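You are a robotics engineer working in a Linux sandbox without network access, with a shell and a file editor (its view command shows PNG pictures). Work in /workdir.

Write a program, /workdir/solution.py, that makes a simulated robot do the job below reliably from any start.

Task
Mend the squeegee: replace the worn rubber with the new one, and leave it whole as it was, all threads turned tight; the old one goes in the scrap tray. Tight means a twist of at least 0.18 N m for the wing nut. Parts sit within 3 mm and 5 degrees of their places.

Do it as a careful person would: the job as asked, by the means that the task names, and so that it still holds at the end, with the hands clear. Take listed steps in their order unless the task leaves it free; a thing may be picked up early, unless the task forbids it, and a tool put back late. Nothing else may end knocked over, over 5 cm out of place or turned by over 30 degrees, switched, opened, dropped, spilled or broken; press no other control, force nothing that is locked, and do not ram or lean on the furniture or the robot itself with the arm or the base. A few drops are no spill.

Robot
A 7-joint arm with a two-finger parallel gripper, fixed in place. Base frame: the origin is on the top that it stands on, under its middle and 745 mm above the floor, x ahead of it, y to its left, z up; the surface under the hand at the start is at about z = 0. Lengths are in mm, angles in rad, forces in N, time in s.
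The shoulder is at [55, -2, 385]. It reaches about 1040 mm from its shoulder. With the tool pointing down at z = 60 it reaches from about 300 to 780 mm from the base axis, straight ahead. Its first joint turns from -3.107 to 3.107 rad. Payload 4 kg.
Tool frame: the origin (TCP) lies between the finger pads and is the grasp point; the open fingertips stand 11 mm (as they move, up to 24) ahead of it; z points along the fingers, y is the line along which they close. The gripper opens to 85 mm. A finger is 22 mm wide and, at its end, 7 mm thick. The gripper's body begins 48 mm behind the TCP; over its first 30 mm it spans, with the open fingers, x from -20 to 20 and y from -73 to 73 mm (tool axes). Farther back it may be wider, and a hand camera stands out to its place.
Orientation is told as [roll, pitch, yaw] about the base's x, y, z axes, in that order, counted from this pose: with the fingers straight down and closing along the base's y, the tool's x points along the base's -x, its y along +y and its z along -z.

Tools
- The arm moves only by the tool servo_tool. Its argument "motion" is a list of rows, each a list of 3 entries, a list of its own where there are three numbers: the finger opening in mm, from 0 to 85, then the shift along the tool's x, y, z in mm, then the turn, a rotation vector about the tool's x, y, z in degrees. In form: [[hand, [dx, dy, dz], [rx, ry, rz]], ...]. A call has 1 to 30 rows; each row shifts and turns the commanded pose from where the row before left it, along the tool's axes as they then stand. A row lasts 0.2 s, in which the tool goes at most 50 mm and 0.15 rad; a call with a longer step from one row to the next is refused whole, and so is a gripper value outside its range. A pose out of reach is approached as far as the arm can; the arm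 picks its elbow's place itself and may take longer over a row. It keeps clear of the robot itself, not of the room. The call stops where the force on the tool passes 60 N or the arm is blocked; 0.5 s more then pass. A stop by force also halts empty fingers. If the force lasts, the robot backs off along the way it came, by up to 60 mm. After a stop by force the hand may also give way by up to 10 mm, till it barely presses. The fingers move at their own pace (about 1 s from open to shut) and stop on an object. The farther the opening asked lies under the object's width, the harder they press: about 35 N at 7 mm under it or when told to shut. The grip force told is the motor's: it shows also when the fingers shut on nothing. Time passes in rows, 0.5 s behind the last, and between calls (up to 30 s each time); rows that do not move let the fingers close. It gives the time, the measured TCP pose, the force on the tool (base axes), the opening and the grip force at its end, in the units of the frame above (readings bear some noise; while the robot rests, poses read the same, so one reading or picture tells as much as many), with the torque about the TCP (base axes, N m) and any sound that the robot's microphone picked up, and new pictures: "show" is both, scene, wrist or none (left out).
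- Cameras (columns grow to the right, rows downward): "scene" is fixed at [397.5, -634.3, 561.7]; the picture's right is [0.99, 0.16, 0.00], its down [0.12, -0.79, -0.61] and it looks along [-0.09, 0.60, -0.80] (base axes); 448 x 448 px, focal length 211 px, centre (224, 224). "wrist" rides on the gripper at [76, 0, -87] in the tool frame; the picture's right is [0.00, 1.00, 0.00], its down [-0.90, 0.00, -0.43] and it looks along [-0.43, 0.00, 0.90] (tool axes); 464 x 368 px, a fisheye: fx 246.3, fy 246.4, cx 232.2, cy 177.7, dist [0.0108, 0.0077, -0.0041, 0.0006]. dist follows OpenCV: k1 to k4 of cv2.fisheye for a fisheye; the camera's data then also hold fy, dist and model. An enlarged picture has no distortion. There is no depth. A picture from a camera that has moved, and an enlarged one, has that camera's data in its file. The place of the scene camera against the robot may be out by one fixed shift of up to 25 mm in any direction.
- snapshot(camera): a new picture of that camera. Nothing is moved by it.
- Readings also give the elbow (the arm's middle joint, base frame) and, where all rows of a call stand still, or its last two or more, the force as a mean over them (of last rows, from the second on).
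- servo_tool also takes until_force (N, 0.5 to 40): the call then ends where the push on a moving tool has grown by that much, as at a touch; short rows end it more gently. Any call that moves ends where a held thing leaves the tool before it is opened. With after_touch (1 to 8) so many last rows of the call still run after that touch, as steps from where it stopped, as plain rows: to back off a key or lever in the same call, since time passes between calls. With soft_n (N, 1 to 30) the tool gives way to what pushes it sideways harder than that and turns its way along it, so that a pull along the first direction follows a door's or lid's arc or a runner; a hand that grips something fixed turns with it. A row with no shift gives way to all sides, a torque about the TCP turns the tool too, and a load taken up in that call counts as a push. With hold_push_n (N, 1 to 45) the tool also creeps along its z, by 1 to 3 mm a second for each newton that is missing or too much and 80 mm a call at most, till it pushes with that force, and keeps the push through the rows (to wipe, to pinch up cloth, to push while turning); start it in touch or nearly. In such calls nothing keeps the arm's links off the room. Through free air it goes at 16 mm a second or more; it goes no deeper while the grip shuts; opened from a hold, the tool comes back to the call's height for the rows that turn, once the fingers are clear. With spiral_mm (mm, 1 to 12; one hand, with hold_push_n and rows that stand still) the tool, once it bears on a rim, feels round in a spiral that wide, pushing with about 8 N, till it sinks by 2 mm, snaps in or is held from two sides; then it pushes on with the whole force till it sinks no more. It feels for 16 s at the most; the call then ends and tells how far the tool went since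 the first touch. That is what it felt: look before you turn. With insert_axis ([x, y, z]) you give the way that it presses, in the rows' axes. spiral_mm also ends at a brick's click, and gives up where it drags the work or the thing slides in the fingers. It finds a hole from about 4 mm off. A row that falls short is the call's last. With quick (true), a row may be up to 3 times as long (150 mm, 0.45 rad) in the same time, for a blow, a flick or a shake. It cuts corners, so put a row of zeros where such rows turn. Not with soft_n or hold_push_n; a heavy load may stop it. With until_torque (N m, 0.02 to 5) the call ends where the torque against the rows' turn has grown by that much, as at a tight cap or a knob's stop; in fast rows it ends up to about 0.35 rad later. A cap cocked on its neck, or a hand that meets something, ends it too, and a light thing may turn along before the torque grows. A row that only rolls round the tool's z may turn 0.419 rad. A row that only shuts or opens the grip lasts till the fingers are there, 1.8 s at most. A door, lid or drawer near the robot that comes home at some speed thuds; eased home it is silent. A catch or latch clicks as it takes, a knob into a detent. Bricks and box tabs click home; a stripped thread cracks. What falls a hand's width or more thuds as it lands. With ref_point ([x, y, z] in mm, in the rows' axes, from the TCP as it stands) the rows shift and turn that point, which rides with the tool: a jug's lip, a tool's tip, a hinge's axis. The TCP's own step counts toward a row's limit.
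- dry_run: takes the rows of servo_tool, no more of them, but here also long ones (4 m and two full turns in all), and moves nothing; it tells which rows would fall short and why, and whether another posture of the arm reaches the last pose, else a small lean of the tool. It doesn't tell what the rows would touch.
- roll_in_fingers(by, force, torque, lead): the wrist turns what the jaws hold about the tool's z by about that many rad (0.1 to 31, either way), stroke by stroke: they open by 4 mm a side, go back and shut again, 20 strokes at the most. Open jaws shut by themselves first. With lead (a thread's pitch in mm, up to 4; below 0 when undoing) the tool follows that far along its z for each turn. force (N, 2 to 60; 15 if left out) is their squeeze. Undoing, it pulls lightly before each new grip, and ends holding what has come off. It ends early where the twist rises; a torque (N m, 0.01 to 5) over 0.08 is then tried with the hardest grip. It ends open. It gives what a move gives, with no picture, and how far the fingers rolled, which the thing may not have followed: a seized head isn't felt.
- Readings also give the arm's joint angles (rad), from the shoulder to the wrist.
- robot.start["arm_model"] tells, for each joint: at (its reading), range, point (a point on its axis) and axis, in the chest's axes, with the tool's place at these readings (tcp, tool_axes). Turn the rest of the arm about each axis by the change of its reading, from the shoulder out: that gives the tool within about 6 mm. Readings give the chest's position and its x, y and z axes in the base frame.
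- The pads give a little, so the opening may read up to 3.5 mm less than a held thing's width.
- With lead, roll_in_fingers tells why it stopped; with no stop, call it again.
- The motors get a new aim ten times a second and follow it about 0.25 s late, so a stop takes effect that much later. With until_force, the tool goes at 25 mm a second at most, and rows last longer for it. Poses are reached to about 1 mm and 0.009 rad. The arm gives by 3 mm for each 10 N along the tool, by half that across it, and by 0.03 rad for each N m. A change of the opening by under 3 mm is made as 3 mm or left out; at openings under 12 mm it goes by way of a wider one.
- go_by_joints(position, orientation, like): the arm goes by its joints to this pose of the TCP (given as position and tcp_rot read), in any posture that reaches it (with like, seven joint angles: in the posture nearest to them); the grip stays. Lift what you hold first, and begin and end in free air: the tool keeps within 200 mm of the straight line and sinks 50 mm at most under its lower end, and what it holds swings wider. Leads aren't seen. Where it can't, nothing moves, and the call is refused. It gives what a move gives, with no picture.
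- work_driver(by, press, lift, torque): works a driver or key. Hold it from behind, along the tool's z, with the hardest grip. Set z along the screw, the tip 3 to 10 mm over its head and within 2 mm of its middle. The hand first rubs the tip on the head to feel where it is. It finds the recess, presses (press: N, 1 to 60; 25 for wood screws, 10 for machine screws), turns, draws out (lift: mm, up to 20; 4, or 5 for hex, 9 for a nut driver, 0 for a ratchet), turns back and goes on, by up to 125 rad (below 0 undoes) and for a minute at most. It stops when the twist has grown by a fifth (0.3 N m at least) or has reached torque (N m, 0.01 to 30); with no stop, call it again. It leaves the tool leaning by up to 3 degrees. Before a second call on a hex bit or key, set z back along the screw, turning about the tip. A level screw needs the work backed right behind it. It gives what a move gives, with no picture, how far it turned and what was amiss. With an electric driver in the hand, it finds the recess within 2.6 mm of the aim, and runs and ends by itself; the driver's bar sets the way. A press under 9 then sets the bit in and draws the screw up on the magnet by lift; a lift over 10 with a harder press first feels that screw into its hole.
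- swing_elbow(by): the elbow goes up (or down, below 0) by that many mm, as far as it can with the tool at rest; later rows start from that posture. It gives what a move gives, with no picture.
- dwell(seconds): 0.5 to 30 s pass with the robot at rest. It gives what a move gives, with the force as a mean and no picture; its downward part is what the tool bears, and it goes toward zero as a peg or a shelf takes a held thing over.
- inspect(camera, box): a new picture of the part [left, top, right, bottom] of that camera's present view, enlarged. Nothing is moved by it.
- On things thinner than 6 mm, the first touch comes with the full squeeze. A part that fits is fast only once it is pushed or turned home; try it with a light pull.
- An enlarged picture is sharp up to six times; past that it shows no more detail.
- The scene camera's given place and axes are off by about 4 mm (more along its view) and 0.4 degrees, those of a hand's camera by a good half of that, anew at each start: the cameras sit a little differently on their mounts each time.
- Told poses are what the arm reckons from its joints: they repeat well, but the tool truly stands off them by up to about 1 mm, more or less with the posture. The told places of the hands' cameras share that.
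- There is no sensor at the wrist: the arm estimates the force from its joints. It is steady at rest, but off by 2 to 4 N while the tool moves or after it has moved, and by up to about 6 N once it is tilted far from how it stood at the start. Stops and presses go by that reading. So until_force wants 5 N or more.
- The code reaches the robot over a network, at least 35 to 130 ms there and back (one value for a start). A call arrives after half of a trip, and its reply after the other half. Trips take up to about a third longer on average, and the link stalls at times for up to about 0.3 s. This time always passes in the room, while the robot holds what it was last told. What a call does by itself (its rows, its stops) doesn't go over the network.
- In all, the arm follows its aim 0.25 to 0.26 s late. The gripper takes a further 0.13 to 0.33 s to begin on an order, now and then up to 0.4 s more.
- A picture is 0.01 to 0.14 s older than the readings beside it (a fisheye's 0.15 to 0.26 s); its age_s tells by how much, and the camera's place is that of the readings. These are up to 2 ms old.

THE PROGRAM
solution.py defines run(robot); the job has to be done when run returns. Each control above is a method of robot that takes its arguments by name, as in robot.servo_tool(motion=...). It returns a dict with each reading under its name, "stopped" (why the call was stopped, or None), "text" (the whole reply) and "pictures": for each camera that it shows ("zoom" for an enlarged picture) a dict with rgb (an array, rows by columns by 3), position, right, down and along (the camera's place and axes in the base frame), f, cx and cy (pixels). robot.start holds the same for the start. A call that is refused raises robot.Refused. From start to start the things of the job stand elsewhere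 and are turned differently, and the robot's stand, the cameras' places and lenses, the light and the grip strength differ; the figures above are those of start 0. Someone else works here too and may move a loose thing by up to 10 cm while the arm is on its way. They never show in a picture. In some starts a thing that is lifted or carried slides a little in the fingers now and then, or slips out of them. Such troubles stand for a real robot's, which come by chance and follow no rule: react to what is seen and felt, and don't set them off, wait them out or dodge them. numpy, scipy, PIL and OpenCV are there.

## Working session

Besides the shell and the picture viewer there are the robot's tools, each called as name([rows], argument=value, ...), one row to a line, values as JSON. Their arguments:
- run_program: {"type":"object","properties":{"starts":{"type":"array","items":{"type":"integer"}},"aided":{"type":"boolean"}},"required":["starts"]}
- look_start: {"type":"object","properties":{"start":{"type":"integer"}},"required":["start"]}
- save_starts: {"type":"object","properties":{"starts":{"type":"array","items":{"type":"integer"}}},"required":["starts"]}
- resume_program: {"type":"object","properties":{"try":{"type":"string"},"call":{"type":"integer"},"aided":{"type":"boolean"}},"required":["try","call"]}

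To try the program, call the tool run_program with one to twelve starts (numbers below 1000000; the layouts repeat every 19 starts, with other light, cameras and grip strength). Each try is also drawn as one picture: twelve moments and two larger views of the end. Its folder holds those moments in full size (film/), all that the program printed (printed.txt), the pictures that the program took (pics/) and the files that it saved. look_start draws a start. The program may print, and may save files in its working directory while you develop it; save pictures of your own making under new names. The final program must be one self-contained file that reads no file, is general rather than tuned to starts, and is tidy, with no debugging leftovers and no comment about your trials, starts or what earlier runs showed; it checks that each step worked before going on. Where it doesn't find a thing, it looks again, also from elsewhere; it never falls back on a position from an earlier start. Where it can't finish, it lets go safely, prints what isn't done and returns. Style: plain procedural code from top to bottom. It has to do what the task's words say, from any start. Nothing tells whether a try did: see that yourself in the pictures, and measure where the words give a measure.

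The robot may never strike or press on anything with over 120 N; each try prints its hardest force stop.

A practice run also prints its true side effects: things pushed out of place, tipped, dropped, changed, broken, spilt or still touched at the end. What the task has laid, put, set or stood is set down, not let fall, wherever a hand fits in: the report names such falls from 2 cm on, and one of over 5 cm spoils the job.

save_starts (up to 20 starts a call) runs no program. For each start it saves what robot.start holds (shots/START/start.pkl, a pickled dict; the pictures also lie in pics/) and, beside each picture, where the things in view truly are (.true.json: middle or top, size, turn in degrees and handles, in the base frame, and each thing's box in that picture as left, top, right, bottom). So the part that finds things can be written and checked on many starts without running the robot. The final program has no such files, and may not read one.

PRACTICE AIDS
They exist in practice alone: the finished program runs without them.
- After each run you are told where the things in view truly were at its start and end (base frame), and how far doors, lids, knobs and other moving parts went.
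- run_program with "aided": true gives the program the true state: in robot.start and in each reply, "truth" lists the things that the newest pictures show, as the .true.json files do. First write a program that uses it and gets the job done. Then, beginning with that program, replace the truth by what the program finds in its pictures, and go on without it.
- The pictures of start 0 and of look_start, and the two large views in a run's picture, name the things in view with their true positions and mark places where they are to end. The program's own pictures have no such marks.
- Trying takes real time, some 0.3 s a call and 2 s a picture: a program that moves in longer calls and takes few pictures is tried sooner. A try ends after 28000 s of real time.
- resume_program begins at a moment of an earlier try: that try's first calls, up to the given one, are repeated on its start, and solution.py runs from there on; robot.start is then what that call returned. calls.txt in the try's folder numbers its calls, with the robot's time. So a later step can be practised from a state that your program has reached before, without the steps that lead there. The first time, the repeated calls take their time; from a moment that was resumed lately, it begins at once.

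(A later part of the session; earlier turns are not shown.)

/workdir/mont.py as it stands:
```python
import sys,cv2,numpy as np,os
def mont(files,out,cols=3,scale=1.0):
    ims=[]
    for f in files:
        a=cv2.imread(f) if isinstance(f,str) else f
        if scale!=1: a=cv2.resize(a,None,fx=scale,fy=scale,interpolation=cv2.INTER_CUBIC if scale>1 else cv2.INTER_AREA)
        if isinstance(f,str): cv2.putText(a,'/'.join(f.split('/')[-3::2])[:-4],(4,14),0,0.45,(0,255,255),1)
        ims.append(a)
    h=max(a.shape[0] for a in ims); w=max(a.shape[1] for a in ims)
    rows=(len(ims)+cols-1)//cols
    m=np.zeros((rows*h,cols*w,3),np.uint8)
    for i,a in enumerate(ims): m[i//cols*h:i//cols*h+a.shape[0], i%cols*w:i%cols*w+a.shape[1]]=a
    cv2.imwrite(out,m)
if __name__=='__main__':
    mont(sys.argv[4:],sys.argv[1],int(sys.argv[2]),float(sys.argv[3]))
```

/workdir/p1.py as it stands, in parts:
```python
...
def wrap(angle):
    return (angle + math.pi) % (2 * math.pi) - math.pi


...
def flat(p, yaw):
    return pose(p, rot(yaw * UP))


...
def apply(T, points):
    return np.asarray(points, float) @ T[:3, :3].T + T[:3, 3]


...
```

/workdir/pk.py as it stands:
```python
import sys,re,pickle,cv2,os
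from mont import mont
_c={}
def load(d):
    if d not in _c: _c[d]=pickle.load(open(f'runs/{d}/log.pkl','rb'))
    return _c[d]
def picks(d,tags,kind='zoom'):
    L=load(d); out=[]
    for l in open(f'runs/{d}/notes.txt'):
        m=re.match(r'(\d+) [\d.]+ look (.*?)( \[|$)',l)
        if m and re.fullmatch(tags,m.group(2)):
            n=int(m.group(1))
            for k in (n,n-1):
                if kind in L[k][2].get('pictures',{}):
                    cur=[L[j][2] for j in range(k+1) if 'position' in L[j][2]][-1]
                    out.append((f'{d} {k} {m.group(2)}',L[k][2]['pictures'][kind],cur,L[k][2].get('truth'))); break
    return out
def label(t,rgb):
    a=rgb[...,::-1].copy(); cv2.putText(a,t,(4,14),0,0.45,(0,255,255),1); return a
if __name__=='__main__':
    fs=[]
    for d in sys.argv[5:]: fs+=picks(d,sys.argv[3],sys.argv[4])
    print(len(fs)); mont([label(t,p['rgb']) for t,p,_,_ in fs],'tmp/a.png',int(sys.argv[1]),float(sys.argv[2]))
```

```bash
cd /workdir && cat old/aided.py; echo -----; cat runs/007_start0/notes.txt | cut -c1-220 | head -80; cat shots/0/*.true.json | head -c 5000; ls shots/0 shots/0/*
```

```text
def truth(r, name):
    return [x for x in r['truth'] if x['name'] == name]

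def look(robot, tag, box=None):
    r = robot.snapshot(camera='wrist')
    if box: robot.inspect(camera='wrist', box=box)
    note('look', tag, [(x['name'], x.get('centre'), x['yaw'], x.get('tilt')) for x in r['truth'] if x['name'] in ('new rubber', 'worn rubber', 'clamp bar', 'wing nut', 'scrap tray')])
    return r

def spin(robot, angle, dz, **kw):
    n = max(1, math.ceil(abs(angle) / kw.pop('pace', 0.4)))
    A = arm['aim']
    return [raised(A, dz * k / n) @ turn(0, 0, -angle * k / n) for k in range(1, n + 1)]

def stroke(robot, back, angle, **kw):
    A = arm['aim']
    poses = [A, raised(A, 10)]
    n = math.ceil(abs(back) / 0.4)
    poses += [raised(A, 10) @ turn(0, 0, -back * k / n) for k in range(1, n + 1)]
    B = A @ turn(0, 0, -back)
    poses += [poses[-1], B, B]
    hands = [16] * (len(poses) - 1) + [0]
    if angle:
        n = math.ceil(abs(angle) / 0.4)
        poses += [raised(B, angle / 2 / math.pi * k / n) @ turn(0, 0, -angle * k / n) for k in range(1, n + 1)]
        hands += [0] * n
    return send(robot, poses, hands, **kw)

def run(robot):
    begin(robot)
    note('readable', _os.path.exists('/workdir/motion.py'), _os.getcwd())
    s = robot.start
    bar, = truth(s, 'clamp bar')
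    psi = math.radians(bar['yaw'])
    F = pose([bar['centre'][0], bar['centre'][1], 0], rot(psi * UP))
    at = lambda x, y, z: apply(F, [x, y, z])
    travel(robot, easy_yaw(at(0, 0, 320), psi + math.pi / 2), 85)
    look(robot, 'overview')
    for k in range(4):
        roll0 = present_roll()
        T = easy_yaw(at(0, 0, 130), psi + math.pi / 2) if k == 0 else T @ turn(0, 0, math.pi / 2 * d)
        if k == 0: d = 1 if roll0 > 0 else -1
        if abs(wrist_roll(T)) > 2.9: continue
        travel(robot, T)
        look(robot, 'calib', [82, 30, 382, 330])
    parks = []
    for i, x in enumerate((-75, 0, 75)):
        T = easy_yaw(at(x, 0, 81), psi)
        travel(robot, raised(T, 25), 20)
        look(robot, 'nut', [172, 170, 292, 290])
        move(robot, T); grip(robot, 0); state('nut grip')
        first = math.pi / 2 - present_roll()
        poses = spin(robot, first, first / 2 / math.pi)
        send(robot, poses, [0] * len(poses)); state('first')
        done = first
        if i == 2:
            T0 = arm['aim']
            move(robot, raised(T0, 4), step=2); state('hard pull'); look(robot, 'pull')
            move(robot, T0)
        while True:
            stroke(robot, -math.pi, math.pi); done += math.pi
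            if done > 4.6 * 2 * math.pi:
                T0 = arm['aim']
                move(robot, raised(T0, 2.5)); state('pull %.2f' % (done / 2 / math.pi))
                if done > 6.2 * 2 * math.pi: break
                move(robot, T0); state('back')
        move(robot, raised(arm['aim'], 14), step=10); state('lifted')
        look(robot, 'nut held', [172, 200, 292, 320])
        P = easy_yaw(at(50 * i, -90, 36), psi)
        travel(robot, raised(P, 8), step=25); state('carried')
        move(robot, raised(P, -4), step=2, until_force=6); state('set down')
        grip(robot, 20)
        move(robot, raised(P, 40)); look(robot, 'nut parked', [172, 150, 292, 270])
        move(robot, raised(P, 70))
        parks.append(P)
    T = easy_yaw(at(0, 0, 35 + 24), psi)
    travel(robot, raised(T, 70), 85); look(robot, 'bar hover', [82, 10, 382, 310])
    move(robot, raised(T, 25), 36); move(robot, T, step=15); state('bar down'); grip(robot, 0); state('bar grip')
    move(robot, raised(T, 45), step=10); state('bar lifted'); look(robot, 'bar held', [82, 10, 382, 310])
    B = easy_yaw(at(70, -160, 26), psi)
    travel(robot, raised(B, 8), step=25); state('carried')
    move(robot, raised(B, -4), step=2, until_force=6); state('set down'); grip(robot, 36)
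    move(robot, raised(B, 70)); look(robot, 'bar parked', [82, 10, 382, 310])
    T = easy_yaw(at(0, -11, 25.5 + 21.2), psi)
    travel(robot, raised(T, 80), 85); r = look(robot, 'old hover', [82, 10, 382, 310])
    D = raised(shift(*(at(305, 0, 0) - at(0, -11, 0))) @ T, -20)
    lean = 0
    sx = 1 if T[:3, 0] @ wrist_centre(D) < 0 else -1
    while np.linalg.norm(wrist_centre(D @ turn(0, -sx * lean, 0))) > 715: lean += 0.02
    L = shift(0, 0, 21.2 - 11 * math.sin(lean)) @ turn(0, -sx * lean, 0) @ shift(0, 0, -21.2)
    T, D = T @ L, D @ L
    note('lean', float(lean))
    move(robot, raised(T, 35), 60); move(robot, T, step=15); state('old down'); grip(robot, 0); state('old grip')
    move(robot, raised(T, 40), step=10); state('old lifted'); look(robot, 'old held', [82, 10, 382, 310])
    travel(robot, raised(D, 30), step=25); state('carried'); look(robot, 'old over tray', [82, 10, 382, 310])
    move(robot, raised(D, 8), step=15)
    move(robot, raised(D, -4), step=2, until_force=6); state('set down'); grip(robot, 62)
    move(robot, raised(D, 70)); look(robot, 'old in tray', [82, 10, 382, 310])
    travel(robot, easy_yaw(at(0, 0, 130), psi + math.pi / 2), 85); look(robot, 'studs', [82, 30, 382, 330])
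    travel(robot, easy_yaw(at(0, 0, 110), psi), 85); r = look(robot, 'studs', [82, 30, 382, 330])
    r = robot.snapshot(camera='scene')
    new, = truth(r, 'new rubber')
    for k in range(2):
        N = pose(new['centre'], rot(math.radians(new['yaw']) * UP))
        goal = F @ shift(0, -11, 28.5)
        best = None
        for side in (0, 1):
            for lean in np.arange(-0.5, 0.51, 0.02):
                G = shift(0, 0, -3 + 11 * abs(math.sin(lean))) @ turn(0, lean, 0) @ shift(0, 0, 21.2) @ upright(STILL, side * math.pi)
                cost = abs(lean) + sum(max(0, np.linalg.norm(wrist_centre(X @ G)) - 715) + 0.1 * wrist_roll(X @ G) ** 4 for X in (N, goal))
                if best is None or cost < best[0]: best = cost, G, lean
        G = best[1]
        note('grasp', float(best[2]), float(wrist_roll(N @ G)), float(wrist_roll(goal @ G)))
        travel(robot, N @ G @ shift(0, 0, -90), 85, height=140); r = look(robot, 'new hover', [82, 10, 382, 310])
        new, = truth(r, 'new rubber')
    move(robot, N @ G @ shift(0, 0, -20), 64); move(robot, N @ G, step=10); state('new down'); grip(robot, 0); state('new grip')
    move(robot, raised(N @ G, 70), step=15); state('new lifted'); look(robot, 'new held', [82, 10, 382, 310])
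    travel(robot, raised(goal @ G, 36), step=25); state('carried'); r = look(robot, 'new over', [82, 10, 382, 310])
    new, = truth(r, 'new rubber')
    bar = truth(r, 'squeegee handle')[0]
    goal = shift(bar['centre'][0], bar['centre'][1], 0) @ turn(0, 0, psi) @ shift(0, -46.5, 28.5)
    G = np.linalg.inv(pose(new['centre'], rot(math.radians(new['yaw']) * UP))) @ arm['aim']
    move(robot, raised(goal @ G, 36))
    move(robot, raised(goal @ G, -4), step=2, until_force=10); state('new inserted'); look(robot, 'new on', [82, 10, 382, 310])
    grip(robot, 60); move(robot, raised(goal @ G, 80)); look(robot, 'new done', [82, 10, 382, 310])
    travel(robot, raised(B, 90), 85); r = look(robot, 'bar hover', [82, 10, 382, 310])
    b, = truth(r, 'clamp bar')
    B = easy_yaw([b['centre'][0], b['centre'][1], 26], math.radians(b['yaw']))
    move(robot, raised(B, 20), 36); move(robot, B, step=10); grip(robot, 0); state('bar grip')
    move(robot, raised(B, 70), step=15); look(robot, 'bar held', [82, 10, 382, 310])
    T = easy_yaw(at(0, 0, 59), psi)
    travel(robot, raised(T, 27), step=25); r = look(robot, 'bar over', [82, 10, 382, 310])
    move(robot, raised(T, -4), step=2, until_force=10); state('bar inserted')
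    grip(robot, 36); move(robot, raised(T, 70)); look(robot, 'bar done', [82, 10, 382, 310])
    for i, x in enumerate((-75, 0, 75)):
        travel(robot, raised(parks[i], 40), 30, height=105); r = look(robot, 'nut hover', [172, 150, 292, 270])
        n = min(truth(r, 'wing nut'), key=lambda n: np.linalg.norm(np.array(n['centre'][:2]) - parks[i][:2, 3]))
        P = easy_yaw([n['centre'][0], n['centre'][1], 36], math.radians(n['yaw']))
        move(robot, raised(P, 12), 16); move(robot, P, step=8); grip(robot, 0); state('nut grip')
        move(robot, raised(P, 66), step=15); look(robot, 'nut held', [172, 200, 292, 320])
        T = upright(at(x, 0, 87), 0)
        T = upright(at(x, 0, 87), bearing(T) + 1.5 * math.pi)
        travel(robot, raised(T, 8), step=25); look(robot, 'nut over', [172, 200, 292, 320])
        move(robot, raised(T, -4), step=1, until_force=6); state('nut on'); look(robot, 'nut on', [172, 200, 292, 320])
        move(robot, raised(arm['aim'], -1)); state('push')
        poses = spin(robot, -math.pi, -0.5)
        send(robot, poses, [0] * len(poses)); state('first')
        for k in range(16):
            if k < 8:
                stroke(robot, math.pi, -math.pi); state('stroke')
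                if k == 2: look(robot, 'threaded?', [172, 200, 292, 320])
                continue
            stroke(robot, math.pi, 0); state('regrip')
            poses = spin(robot, -math.pi, -0.5, pace=0.15)
            r = send(robot, poses, [0] * len(poses), until_torque=0.3); state('tighten')
            if r['stopped']: break
        if i == 2:
            for k in range(15):
                send(robot, [arm['aim'] @ turn(0, 0, 0.04)], [0]); state('more')
        grip(robot, 20); state('opened')
        move(robot, raised(arm['aim'], 30)); look(robot, 'nut done', [172, 170, 292, 290])
    travel(robot, easy_yaw(at(0, 0, 200), psi + math.pi / 2), 85); look(robot, 'end', [82, 30, 382, 330])
-----
2 3.4 look overview [('wing nut', [285.0, -235.0, 54.0], 0.0, 0), ('wing nut', [360.0, -235.0, 54.0], 0.0, 0), ('wing nut', [435.0, -235.0, 54.0], 0.0, 0)]
3 3.4 look overview [('wing nut', [285.0, -235.0, 54.0], 0.0, 0), ('wing nut', [360.0, -235.0, 54.0], 0.0, 0), ('wing nut', [435.0, -235.0, 54.0], 0.0, 0)]
4 10.0 calib p [359.7, -233.8, 120.3] rot [0.005, 0.002, -1.571] F [-1.4, 1.9, -0.3] T [-0.32, -0.13, 0.11] w 85.1 g 0.0 j7 1.36  []
5 10.0 look calib [('wing nut', [285.0, -235.0, 54.0], 0.0, 0), ('wing nut', [360.0, -235.0, 54.0], 0.0, 0), ('wing nut', [435.0, -235.0, 54.0], 0.0, 0)]
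6 10.0 look side [('wing nut', [285.0, -235.0, 54.0], 0.0, 0), ('wing nut', [360.0, -235.0, 54.0], 0.0, 0), ('wing nut', [435.0, -235.0, 54.0], 0.0, 0)]
7 11.8 calib p [360.6, -234.1, 120.3] rot [0.0, 0.005, -3.075] F [0.1, 1.5, -1.6] T [-0.27, 0.01, -0.02] w 85.1 g 0.0 j7 0.39  []
8 11.8 look calib [('wing nut', [285.0, -235.0, 54.0], 0.0, 0), ('wing nut', [360.0, -235.0, 54.0], 0.0, 0), ('wing nut', [435.0, -235.0, 54.0], 0.0, 0)]
9 11.8 look side [('wing nut', [285.0, -235.0, 54.0], 0.0, 0), ('wing nut', [360.0, -235.0, 54.0], 0.0, 0), ('wing nut', [435.0, -235.0, 54.0], 0.0, 0)]
10 13.4 calib p [360.3, -234.0, 120.4] rot [-0.004, 0.0, 1.707] F [-1.2, 1.7, -1.1] T [-0.27, -0.09, 0.08] w 85.1 g 0.0 j7 -0.56  []
11 13.4 look calib [('wing nut', [285.0, -235.0, 54.0], 0.0, 0), ('wing nut', [360.0, -235.0, 54.0], 0.0, 0), ('wing nut', [435.0, -235.0, 54.0], 0.0, 0)]
12 13.4 look side [('wing nut', [285.0, -235.0, 54.0], 0.0, 0), ('wing nut', [360.0, -235.0, 54.0], 0.0, 0), ('wing nut', [435.0, -235.0, 54.0], 0.0, 0)]
13 15.2 calib p [360.8, -234.1, 120.5] rot [-0.002, -0.004, 0.209] F [-0.9, 1.4, 0.1] T [-0.18, -0.05, 0.0] w 85.1 g 0.0 j7 -1.6  []
14 15.2 look calib [('wing nut', [285.0, -235.0, 54.0], 0.0, 0), ('wing nut', [360.0, -235.0, 54.0], 0.0, 0), ('wing nut', [435.0, -235.0, 54.0], 0.0, 0)]
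15 15.2 look side [('wing nut', [285.0, -235.0, 54.0], 0.0, 0), ('wing nut', [360.0, -235.0, 54.0], 0.0, 0), ('wing nut', [435.0, -235.0, 54.0], 0.0, 0)]
17 21.7 look side [('wing nut', [285.0, -235.0, 54.0], 0.0, 0), ('wing nut', [360.0, -235.0, 54.0], 0.0, 0), ('wing nut', [435.0, -235.0, 54.0], 0.0, 0)]
19 26.5 look side [('wing nut', [285.0, -235.0, 54.0], 0.0, 0), ('wing nut', [360.0, -235.0, 54.0], 0.0, 0), ('wing nut', [435.0, -235.0, 54.0], 0.0, 0)]
21 30.9 look nut [('wing nut', [285.0, -235.0, 54.0], 0.0, 0), ('wing nut', [360.0, -235.0, 54.0], 0.0, 0), ('wing nut', [435.0, -235.0, 54.0], 0.0, 0)]
22 31.7 above p [434.4, -235.6, 88.5] rot [0.005, -0.002, -3.136] F [-2.1, 1.7, -0.8] T [-0.25, -0.2, 0.05] w 42.0 g 0.1 j7 0.45  []
23 32.5 down p [435.0, -234.7, 81.3] rot [-0.002, -0.003, 3.14] F [-1.1, 1.0, -0.1] T [-0.14, -0.12, 0.06] w 42.0 g 0.1 j7 0.45  []
24 34.0 nut grip p [435.2, -235.0, 81.1] rot [-0.002, -0.003, 3.14] F [-1.2, 0.6, -0.2] T [-0.12, -0.32, 0.13] w 3.6 g 31.3 j7 0.45  []
25 35.3 first p [435.2, -234.9, 81.2] rot [-0.005, -0.003, -2.126] F [-2.4, 2.3, -0.3] T [-0.46, -0.13, 0.06] w 3.6 g 30.6 j7 1.13  []
26 42.4 stroke p [435.4, -235.0, 82.0] rot [-0.002, -0.002, -2.128] F [-2.3, 2.7, -0.1] T [-0.38, -0.2, 0.14] w 3.6 g 31.0 j7 1.14  []
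27 49.9 stroke p [435.1, -235.5, 82.9] rot [0.0, -0.002, -2.129] F [-2.4, 3.1, -0.7] T [-0.59, -0.4, -0.05] w 3.6 g 31.2 j7 1.12  []
28 57.5 stroke p [435.1, -235.3, 82.5] rot [0.0, -0.002, -2.133] F [-1.9, 2.8, 0.4] T [-0.43, -0.27, 0.0] w 3.6 g 30.7 j7 1.12  []
29 64.8 stroke p [434.9, -235.4, 83.3] rot [0.002, -0.004, -2.133] F [-1.8, 1.9, -2.1] T [-0.29, -0.13, -0.04] w 3.6 g 31.2 j7 1.13  []
30 72.5 stroke p [435.5, -235.3, 84.1] rot [0.0, -0.002, -2.131] F [-2.4, 3.5, -0.4] T [-0.59, -0.17, -0.03] w 3.6 g 30.9 j7 1.13  []
31 79.8 stroke p [435.4, -235.1, 84.4] rot [0.0, -0.002, -2.133] F [-2.5, 3.1, -0.4] T [-0.39, -0.36, 0.05] w 3.6 g 31.1 j7 1.14  []
32 87.2 stroke p [435.0, -235.3, 84.7] rot [-0.002, -0.002, -2.129] F [-2.3, 2.1, -0.7] T [-0.47, -0.25, -0.03] w 3.6 g 30.5 j7 1.15  []
33 94.5 stroke p [435.4, -235.3, 85.1] rot [0.0, -0.003, -2.129] F [-3.6, 3.2, -1.6] T [-0.49, -0.42, -0.04] w 3.6 g 31.1 j7 1.13  []
34 102.0 stroke p [435.3, -234.5, 86.2] rot [0.002, 0.0, -2.131] F [-2.0, 2.2, -1.4] T [-0.31, -0.27, 0.03] w 3.6 g 30.7 j7 1.14  []
35 109.8 stroke p [435.3, -234.8, 86.5] rot [0.002, -0.002, -2.129] F [-1.8, 3.5, -0.1] T [-0.51, -0.16, 0.1] w 3.6 g 30.9 j7 1.14  []
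36 117.3 stroke p [434.9, -234.9, 87.0] rot [0.004, -0.002, -2.131] F [-1.4, 2.2, 0.1] T [-0.32, -0.18, 0.03] w 3.6 g 31.1 j7 1.14  []
37 124.7 stroke p [435.0, -234.4, 87.3] rot [0.0, -0.002, -2.131] F [-1.0, 0.1, 0.3] T [-0.29, -0.13, 0.05] w 3.6 g 30.4 j7 1.15  []
38 132.1 stroke p [435.6, -235.0, 88.0] rot [0.002, -0.002, -2.129] F [-3.1, 2.7, -0.9] T [-0.47, -0.36, 0.0] w 3.6 g 30.7 j7 1.15  []
39 132.1 look nut free [('wing nut', [285.0, -235.0, 54.0], 0.0, 0), ('wing nut', [360.0, -235.0, 54.0], 0.0, 0), ('wing nut', [435.0, -235.0, 61.0], -122.0, 0)]
40 132.9 lifted p [435.4, -234.5, 97.8] rot [0.002, -0.004, -2.133] F [-2.0, 2.0, -1.0] T [-0.26, -0.21, -0.04] w 3.6 g 31.2 j7 1.16  []
41 132.9 look nut held [('wing nut', [285.0, -235.0, 54.0], 0.0, 0), ('wing nut', [360.0, -235.0, 54.0], 0.0, 0), ('wing nut', [435.0, -235.0, 70.0], -122.0, 0)]
44 137.2 probe 0 0 [ 0.5 -0.5 -6.7] [ 0.6 -0.2 -0.6] p [435.2, -234.4, 87.6] rot [0.002, -0.002, -2.133] F [-0.7, 3.3, 0.3] T [-0.5, -0.11, -0.02] w 3.6 g 30.6 j7 1.15 stopped in row 11: the force on the tool changed by 
46 138.2 look nut probed [('wing nut', [285.0, -235.0, 54.0], 0.0, 0), ('wing nut', [360.0, -235.0, 54.0], 0.0, 0), ('wing nut', [435.0, -235.0, 68.0], -122.0, 2)]
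49 142.3 probe 1 0 [ 1.3 -0.5 -6.5] [ 0.9 -0.1 -0.7] p [435.4, -234.2, 87.7] rot [0.002, 0.0, -2.133] F [-0.4, 1.8, -0.1] T [-0.24, 0.06, 0.06] w 3.6 g 30.5 j7 1.15 stopped in row 10: the force on the tool changed by as 
51 143.2 look nut probed [('wing nut', [285.0, -235.0, 54.0], 0.0, 0), ('wing nut', [360.0, -235.0, 54.0], 0.0, 0), ('wing nut', [435.0, -235.0, 68.0], -122.0, 1)]
54 147.6 probe 2 0 [ 1.5 -0.2 -6.2] [ 1.9 -0.  -0.9] p [436.0, -233.4, 87.9] rot [0.004, 0.0, -2.135] F [-1.4, 0.9, -0.6] T [-0.09, -0.11, 0.06] w 3.6 g 31.0 j7 1.15 stopped in row 11: the force on the tool changed by as
56 148.5 look nut probed [('wing nut', [285.0, -235.0, 54.0], 0.0, 0), ('wing nut', [360.0, -235.0, 54.0], 0.0, 0), ('wing nut', [435.0, -235.0, 69.0], -122.0, 2)]
59 152.5 probe 3 0 [ 2.6  0.1 -7.2] [ 2.8  0.6 -0.8] p [437.0, -233.0, 87.8] rot [-0.007, -0.004, -2.133] F [-1.7, 2.6, 0.6] T [-0.59, -0.18, 0.21] w 3.6 g 31.1 j7 1.15 stopped in row 9: the force on the tool changed by 
61 153.3 look nut probed [('wing nut', [285.0, -235.0, 54.0], 0.0, 0), ('wing nut', [360.0, -235.0, 54.0], 0.0, 0), ('wing nut', [435.0, -233.0, 68.0], -122.0, 1)]
64 157.6 probe -2 0 [-2.1  1.1 -7. ] [-2.6 -0.  -1.2] p [433.6, -237.2, 88.2] rot [0.0, 0.003, -2.134] F [-1.6, 2.6, -0.8] T [-0.49, -0.12, 0.01] w 3.6 g 30.6 j7 1.16 stopped in row 11: the force on the tool changed by a
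66 158.3 look nut probed [('wing nut', [285.0, -235.0, 54.0], 0.0, 0), ('wing nut', [360.0, -235.0, 54.0], 0.0, 0), ('wing nut', [432.0, -239.0, 68.0], -122.0, 0)]
69 162.6 probe 0 1 [-0.6  0.2 -7. ] [ 0.1  1.7 -1.2] p [436.5, -235.8, 88.2] rot [0.002, -0.001, -2.133] F [-0.7, 3.1, -0.7] T [-0.49, -0.04, 0.12] w 3.6 g 30.9 j7 1.15 stopped in row 11: the force on the tool changed by
71 163.3 look nut probed [('wing nut', [285.0, -235.0, 54.0], 0.0, 0), ('wing nut', [360.0, -235.0, 54.0], 0.0, 0), ('wing nut', [435.0, -237.0, 69.0], -122.0, 0)]
74 167.4 probe 0 2 [-0.5  1.7 -6.8] [-0.3  2.2 -1.3] p [436.7, -236.4, 88.3] rot [0.002, 0.0, -2.133] F [-1.6, 1.9, -0.8] T [-0.31, -0.18, 0.08] w 3.6 g 31.3 j7 1.16 stopped in row 10: the force on the tool changed by as
76 168.2 look nut probed [('wing nut', [285.0, -235.0, 54.0], 0.0, 0), ('wing nut', [360.0, -235.0, 54.0], 0.0, 0), ('wing nut', [435.0, -239.0, 69.0], -122.0, 0)]
79 172.7 probe 0 0 [-0.2 -0.2 -7.1] [ 0.5 -0.4 -0.6] p [434.9, -234.4, 87.6] rot [0.002, 0.004, -2.133] F [-2.6, 3.0, -0.1] T [-0.37, -0.36, 0.01] w 3.6 g 31.1 j7 1.15 stopped in row 12: the force on the tool changed by 
81 173.4 look nut probed [('wing nut', [285.0, -235.0, 54.0], 0.0, 0), ('wing nut', [360.0, -235.0, 54.0], 0.0, 0), ('wing nut', [435.0, -236.0, 69.0], -122.0, 1)]
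84 182.5 spiral [ 2.  1. -1.] p [436.9, -233.8, 88.0] rot [-0.012, 0.006, -2.124] F [-2.8, 0.8, 1.6] T [-0.15, -0.26, 0.03] w 3.6 g 31.1 j7 1.17 stopped in row 3: it sank and bears again, or is held from two sides;  []
84 182.5 ['clock: 182.5', 'position: [436.9, -233.8, 88.0]'] ['chest axes: [[1.0, 0.0, 0.0], [0.0, 1.0, 0.0], [0.0, 0.0, 1.0]]', 'stopped in row 3: it sank and bears again, or is held from two sides; the commanded pose i
86 183.4 look nut probed [('wing nut', [285.0, -236.0, 54.0], 0.0, 0), ('wing nut', [360.0, -235.0, 54.0], 0.0, 0), ('wing nut', [436.0, -235.0, 71.0], -122.0, 2)]
88 185.8 look nut held [('wing nut', [285.0, -236.0, 54.0], 0.0, 0), ('wing nut', [360.0, -235.0, 54.0], 0.0, 0), ('wing nut', [417.0, -365.0, 63.0], -180.0, 3)]
91 190.8 look dropped [('wing nut', [285.0, -236.0, 54.0], 0.0, 0), ('wing nut', [360.0, -235.0, 54.0], 0.0, 0), ('wing nut', [422.0, -385.0, 6.0], -156.0, 98)]
91 190.8 landed [422.0, -385.0, 6.0] [62.0, -150.0, 6.0] -156.0 98
93 195.4 look dropped near [('wing nut', [285.0, -236.0, 54.0], 0.0, 0), ('wing nut', [360.0, -235.0, 54.0], 0.0, 0), ('wing nut', [422.0, -385.0, 6.0], -156.0, 98)]
95 199.1 look dropped near [('wing nut', [285.0, -236.0, 54.0], 0.0, 0), ('wing nut', [360.0, -235.0, 54.0], 0.0, 0), ('wing nut', [422.0, -385.0, 6.0], -156.0, 98)]
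shots/0/start.pkl

shots/0:
pics
start.pkl

shots/0/pics:
000_scene.json
000_scene.png
000_scene.true.json
000_wrist.json
000_wrist.png
000_wrist.true.jsoncat: 'shots/0/*.true.json': No such file or directory
```

View /workdir/start0/pics/000_scene.png

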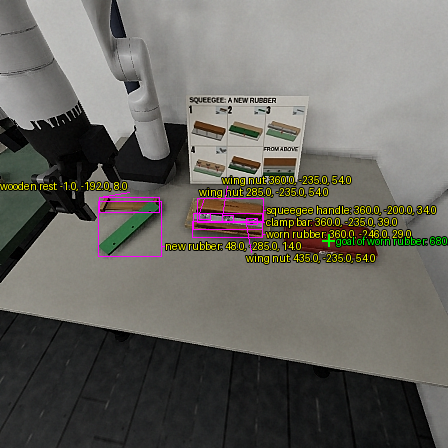

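View /workdir/start0/pics/000_wrist.png

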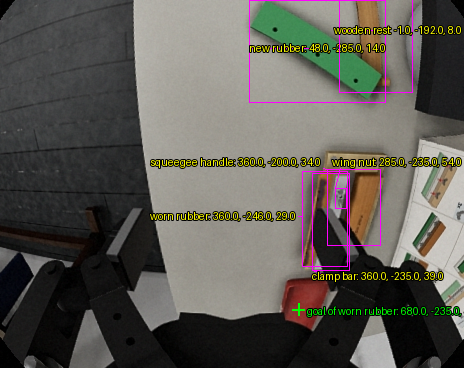

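```bash
cd /workdir && cat > t5.py <<'E'
exec(open('dev.py').read())
import json
ims=[]
for i in range(19):
    s=pickle.load(open(f'shots/{i}/start.pkl','rb')); tr=json.load(open(f'shots/{i}/pics/000_scene.true.json'))
    tr=tr if isinstance(tr,list) else tr['things']
    b=[x for x in tr if x['name']=='clamp bar'][0]; F=flat([*b['centre'][:2],0],math.radians(b['yaw'])); iF=np.linalg.inv(F)
    p=s['pictures']['scene']
    o=lambda n:[(np.round(apply(iF,x['centre'])).astype(int).tolist(),round(math.degrees(wrap(math.radians(x['yaw']-b['yaw'])))),x.get('tilt')) for x in tr if x['name']==n]
    print(i,b['centre'][:2],b['yaw'],'cam',np.round(apply(iF,p['position'])),round(p['f']),'hand',np.round(apply(iF,s['position'])),'base',np.round(apply(iF,[0,0,0]))[:2],'new',o('new rubber'),'rest',o('wooden rest'),'tray',o('scrap tray'))
    ims.append(label(str(i),p['rgb']))
mont(ims,'tmp/a.png',5,0.85)
E
python3 t5.py
```

```text
0 [360.0, -235.0] 0.0 cam [  38. -399.  562.] 211 hand [-201. -186.  308.] base [-360.  235.] new [([-312, -50, 14], -118, 5)] rest [([-361, 43, 8], 7, 0)] tray []
1 [460.0, 215.0] 0.0 cam [-394.  279.  563.] 177 hand [  96. -203.  309.] base [-460. -215.] new [([-281, 91, 21], 1, 0)] rest [] tray [([320, 0, 13], 0, 0)]
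2 [360.0, 215.0] 0.0 cam [-134. -844.  568.] 207 hand [-109.  222.  339.] base [-360. -215.] new [([-160, 86, 14], 91, 20)] rest [] tray []
3 [460.0, -135.0] 0.0 cam [-227. -356.  562.] 167 hand [ 57. -81. 345.] base [-460.  135.] new [([-142, -246, 5], -173, 0)] rest [([-154, -130, 8], -31, 0)] tray [([320, 0, 13], 0, 0)]
4 [460.0, 215.0] 0.0 cam [-396. -847.  570.] 228 hand [-74. -43. 283.] base [-460. -215.] new [([-245, 21, 14], 80, 17)] rest [([-370, -33, 8], -6, 0)] tray []
5 [460.0, 215.0] 0.0 cam [-394. -698.  570.] 170 hand [-161.  134.  347.] base [-460. -215.] new [([-166, 62, 14], -81, 14)] rest [([-320, -21, 8], 0, 0)] tray []
6 [460.0, 215.0] 0.0 cam [ -62. -839.  579.] 188 hand [-166.  138.  362.] base [-460. -215.] new [([-355, 28, 21], 4, 0)] rest [([-355, 28, 8], 4, 0)] tray []
7 [460.0, -235.0] 0.0 cam [-397. -253.  724.] 175 hand [-23.   2. 367.] base [-460.  235.] new [([-217, -116, 5], 165, 0)] rest [] tray []
8 [490.0, 235.0] 180.0 cam [ 263. -398.  724.] 214 hand [-65. 261. 266.] base [490. 235.] new [([-338, -24, 21], 20, 0)] rest [] tray []
9 [410.0, -185.0] 0.0 cam [-349. -303.  722.] 205 hand [ 60. 300. 319.] base [-410.  185.] new [([-223, -124, 21], -10, 0)] rest [] tray []
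10 [460.0, 215.0] 0.0 cam [-404.  274.  720.] 207 hand [-41.  28. 309.] base [-460. -215.] new [([-308, 53, 16], 163, 6)] rest [([-328, 104, 8], -20, 0)] tray []
11 [285.0, 360.0] 90.0 cam [ 135. -102.  560.] 181 hand [ 92. 199. 315.] base [-360.  285.] new [([-153, -101, 5], -14, 0)] rest [] tray [([320, 0, 13], 0, 0)]
12 [460.0, -185.0] 0.0 cam [ -57. -447.  724.] 232 hand [-162. -270.  305.] base [-460.  185.] new [([-263, -112, 5], -164, 0)] rest [([-320, -21, 8], 0, 0)] tray []
13 [460.0, -235.0] 0.0 cam [-234. -251.  562.] 184 hand [ 21. -17. 333.] base [-460.  235.] new [([-318, -62, 21], 2, 0)] rest [] tray [([320, 0, 13], 0, 0)]
14 [410.0, -235.0] 0.0 cam [-182. -408.  719.] 192 hand [ 19. -18. 264.] base [-410.  235.] new [([-222, -118, 5], 2, 0)] rest [([-320, -21, 8], 0, 0)] tray [([320, 0, 13], 0, 0)]
15 [460.0, -185.0] 0.0 cam [-398. -317.  719.] 168 hand [-162. -269.  300.] base [-460.  185.] new [([-220, -121, 5], 175, 0)] rest [([-320, -21, 8], 0, 0)] tray []
16 [490.0, 235.0] -180.0 cam [  90. -397.  563.] 230 hand [ 204. -162.  361.] base [490. 235.] new [([-317, -42, 21], 7, 0)] rest [] tray [([320, 0, 13], 0, 0)]
17 [460.0, -185.0] 0.0 cam [ -59. -457.  718.] 213 hand [-109. -146.  280.] base [-460.  185.] new [([-314, -82, 5], -20, 0)] rest [([-303, -7, 8], -9, 0)] tray []
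18 [456.0, 124.0] 45.0 cam [-714. -156.  721.] 168 hand [  -6. -196.  283.] base [-410.  235.] new [([-426, -96, 7], -178, 3)] rest [] tray []
```

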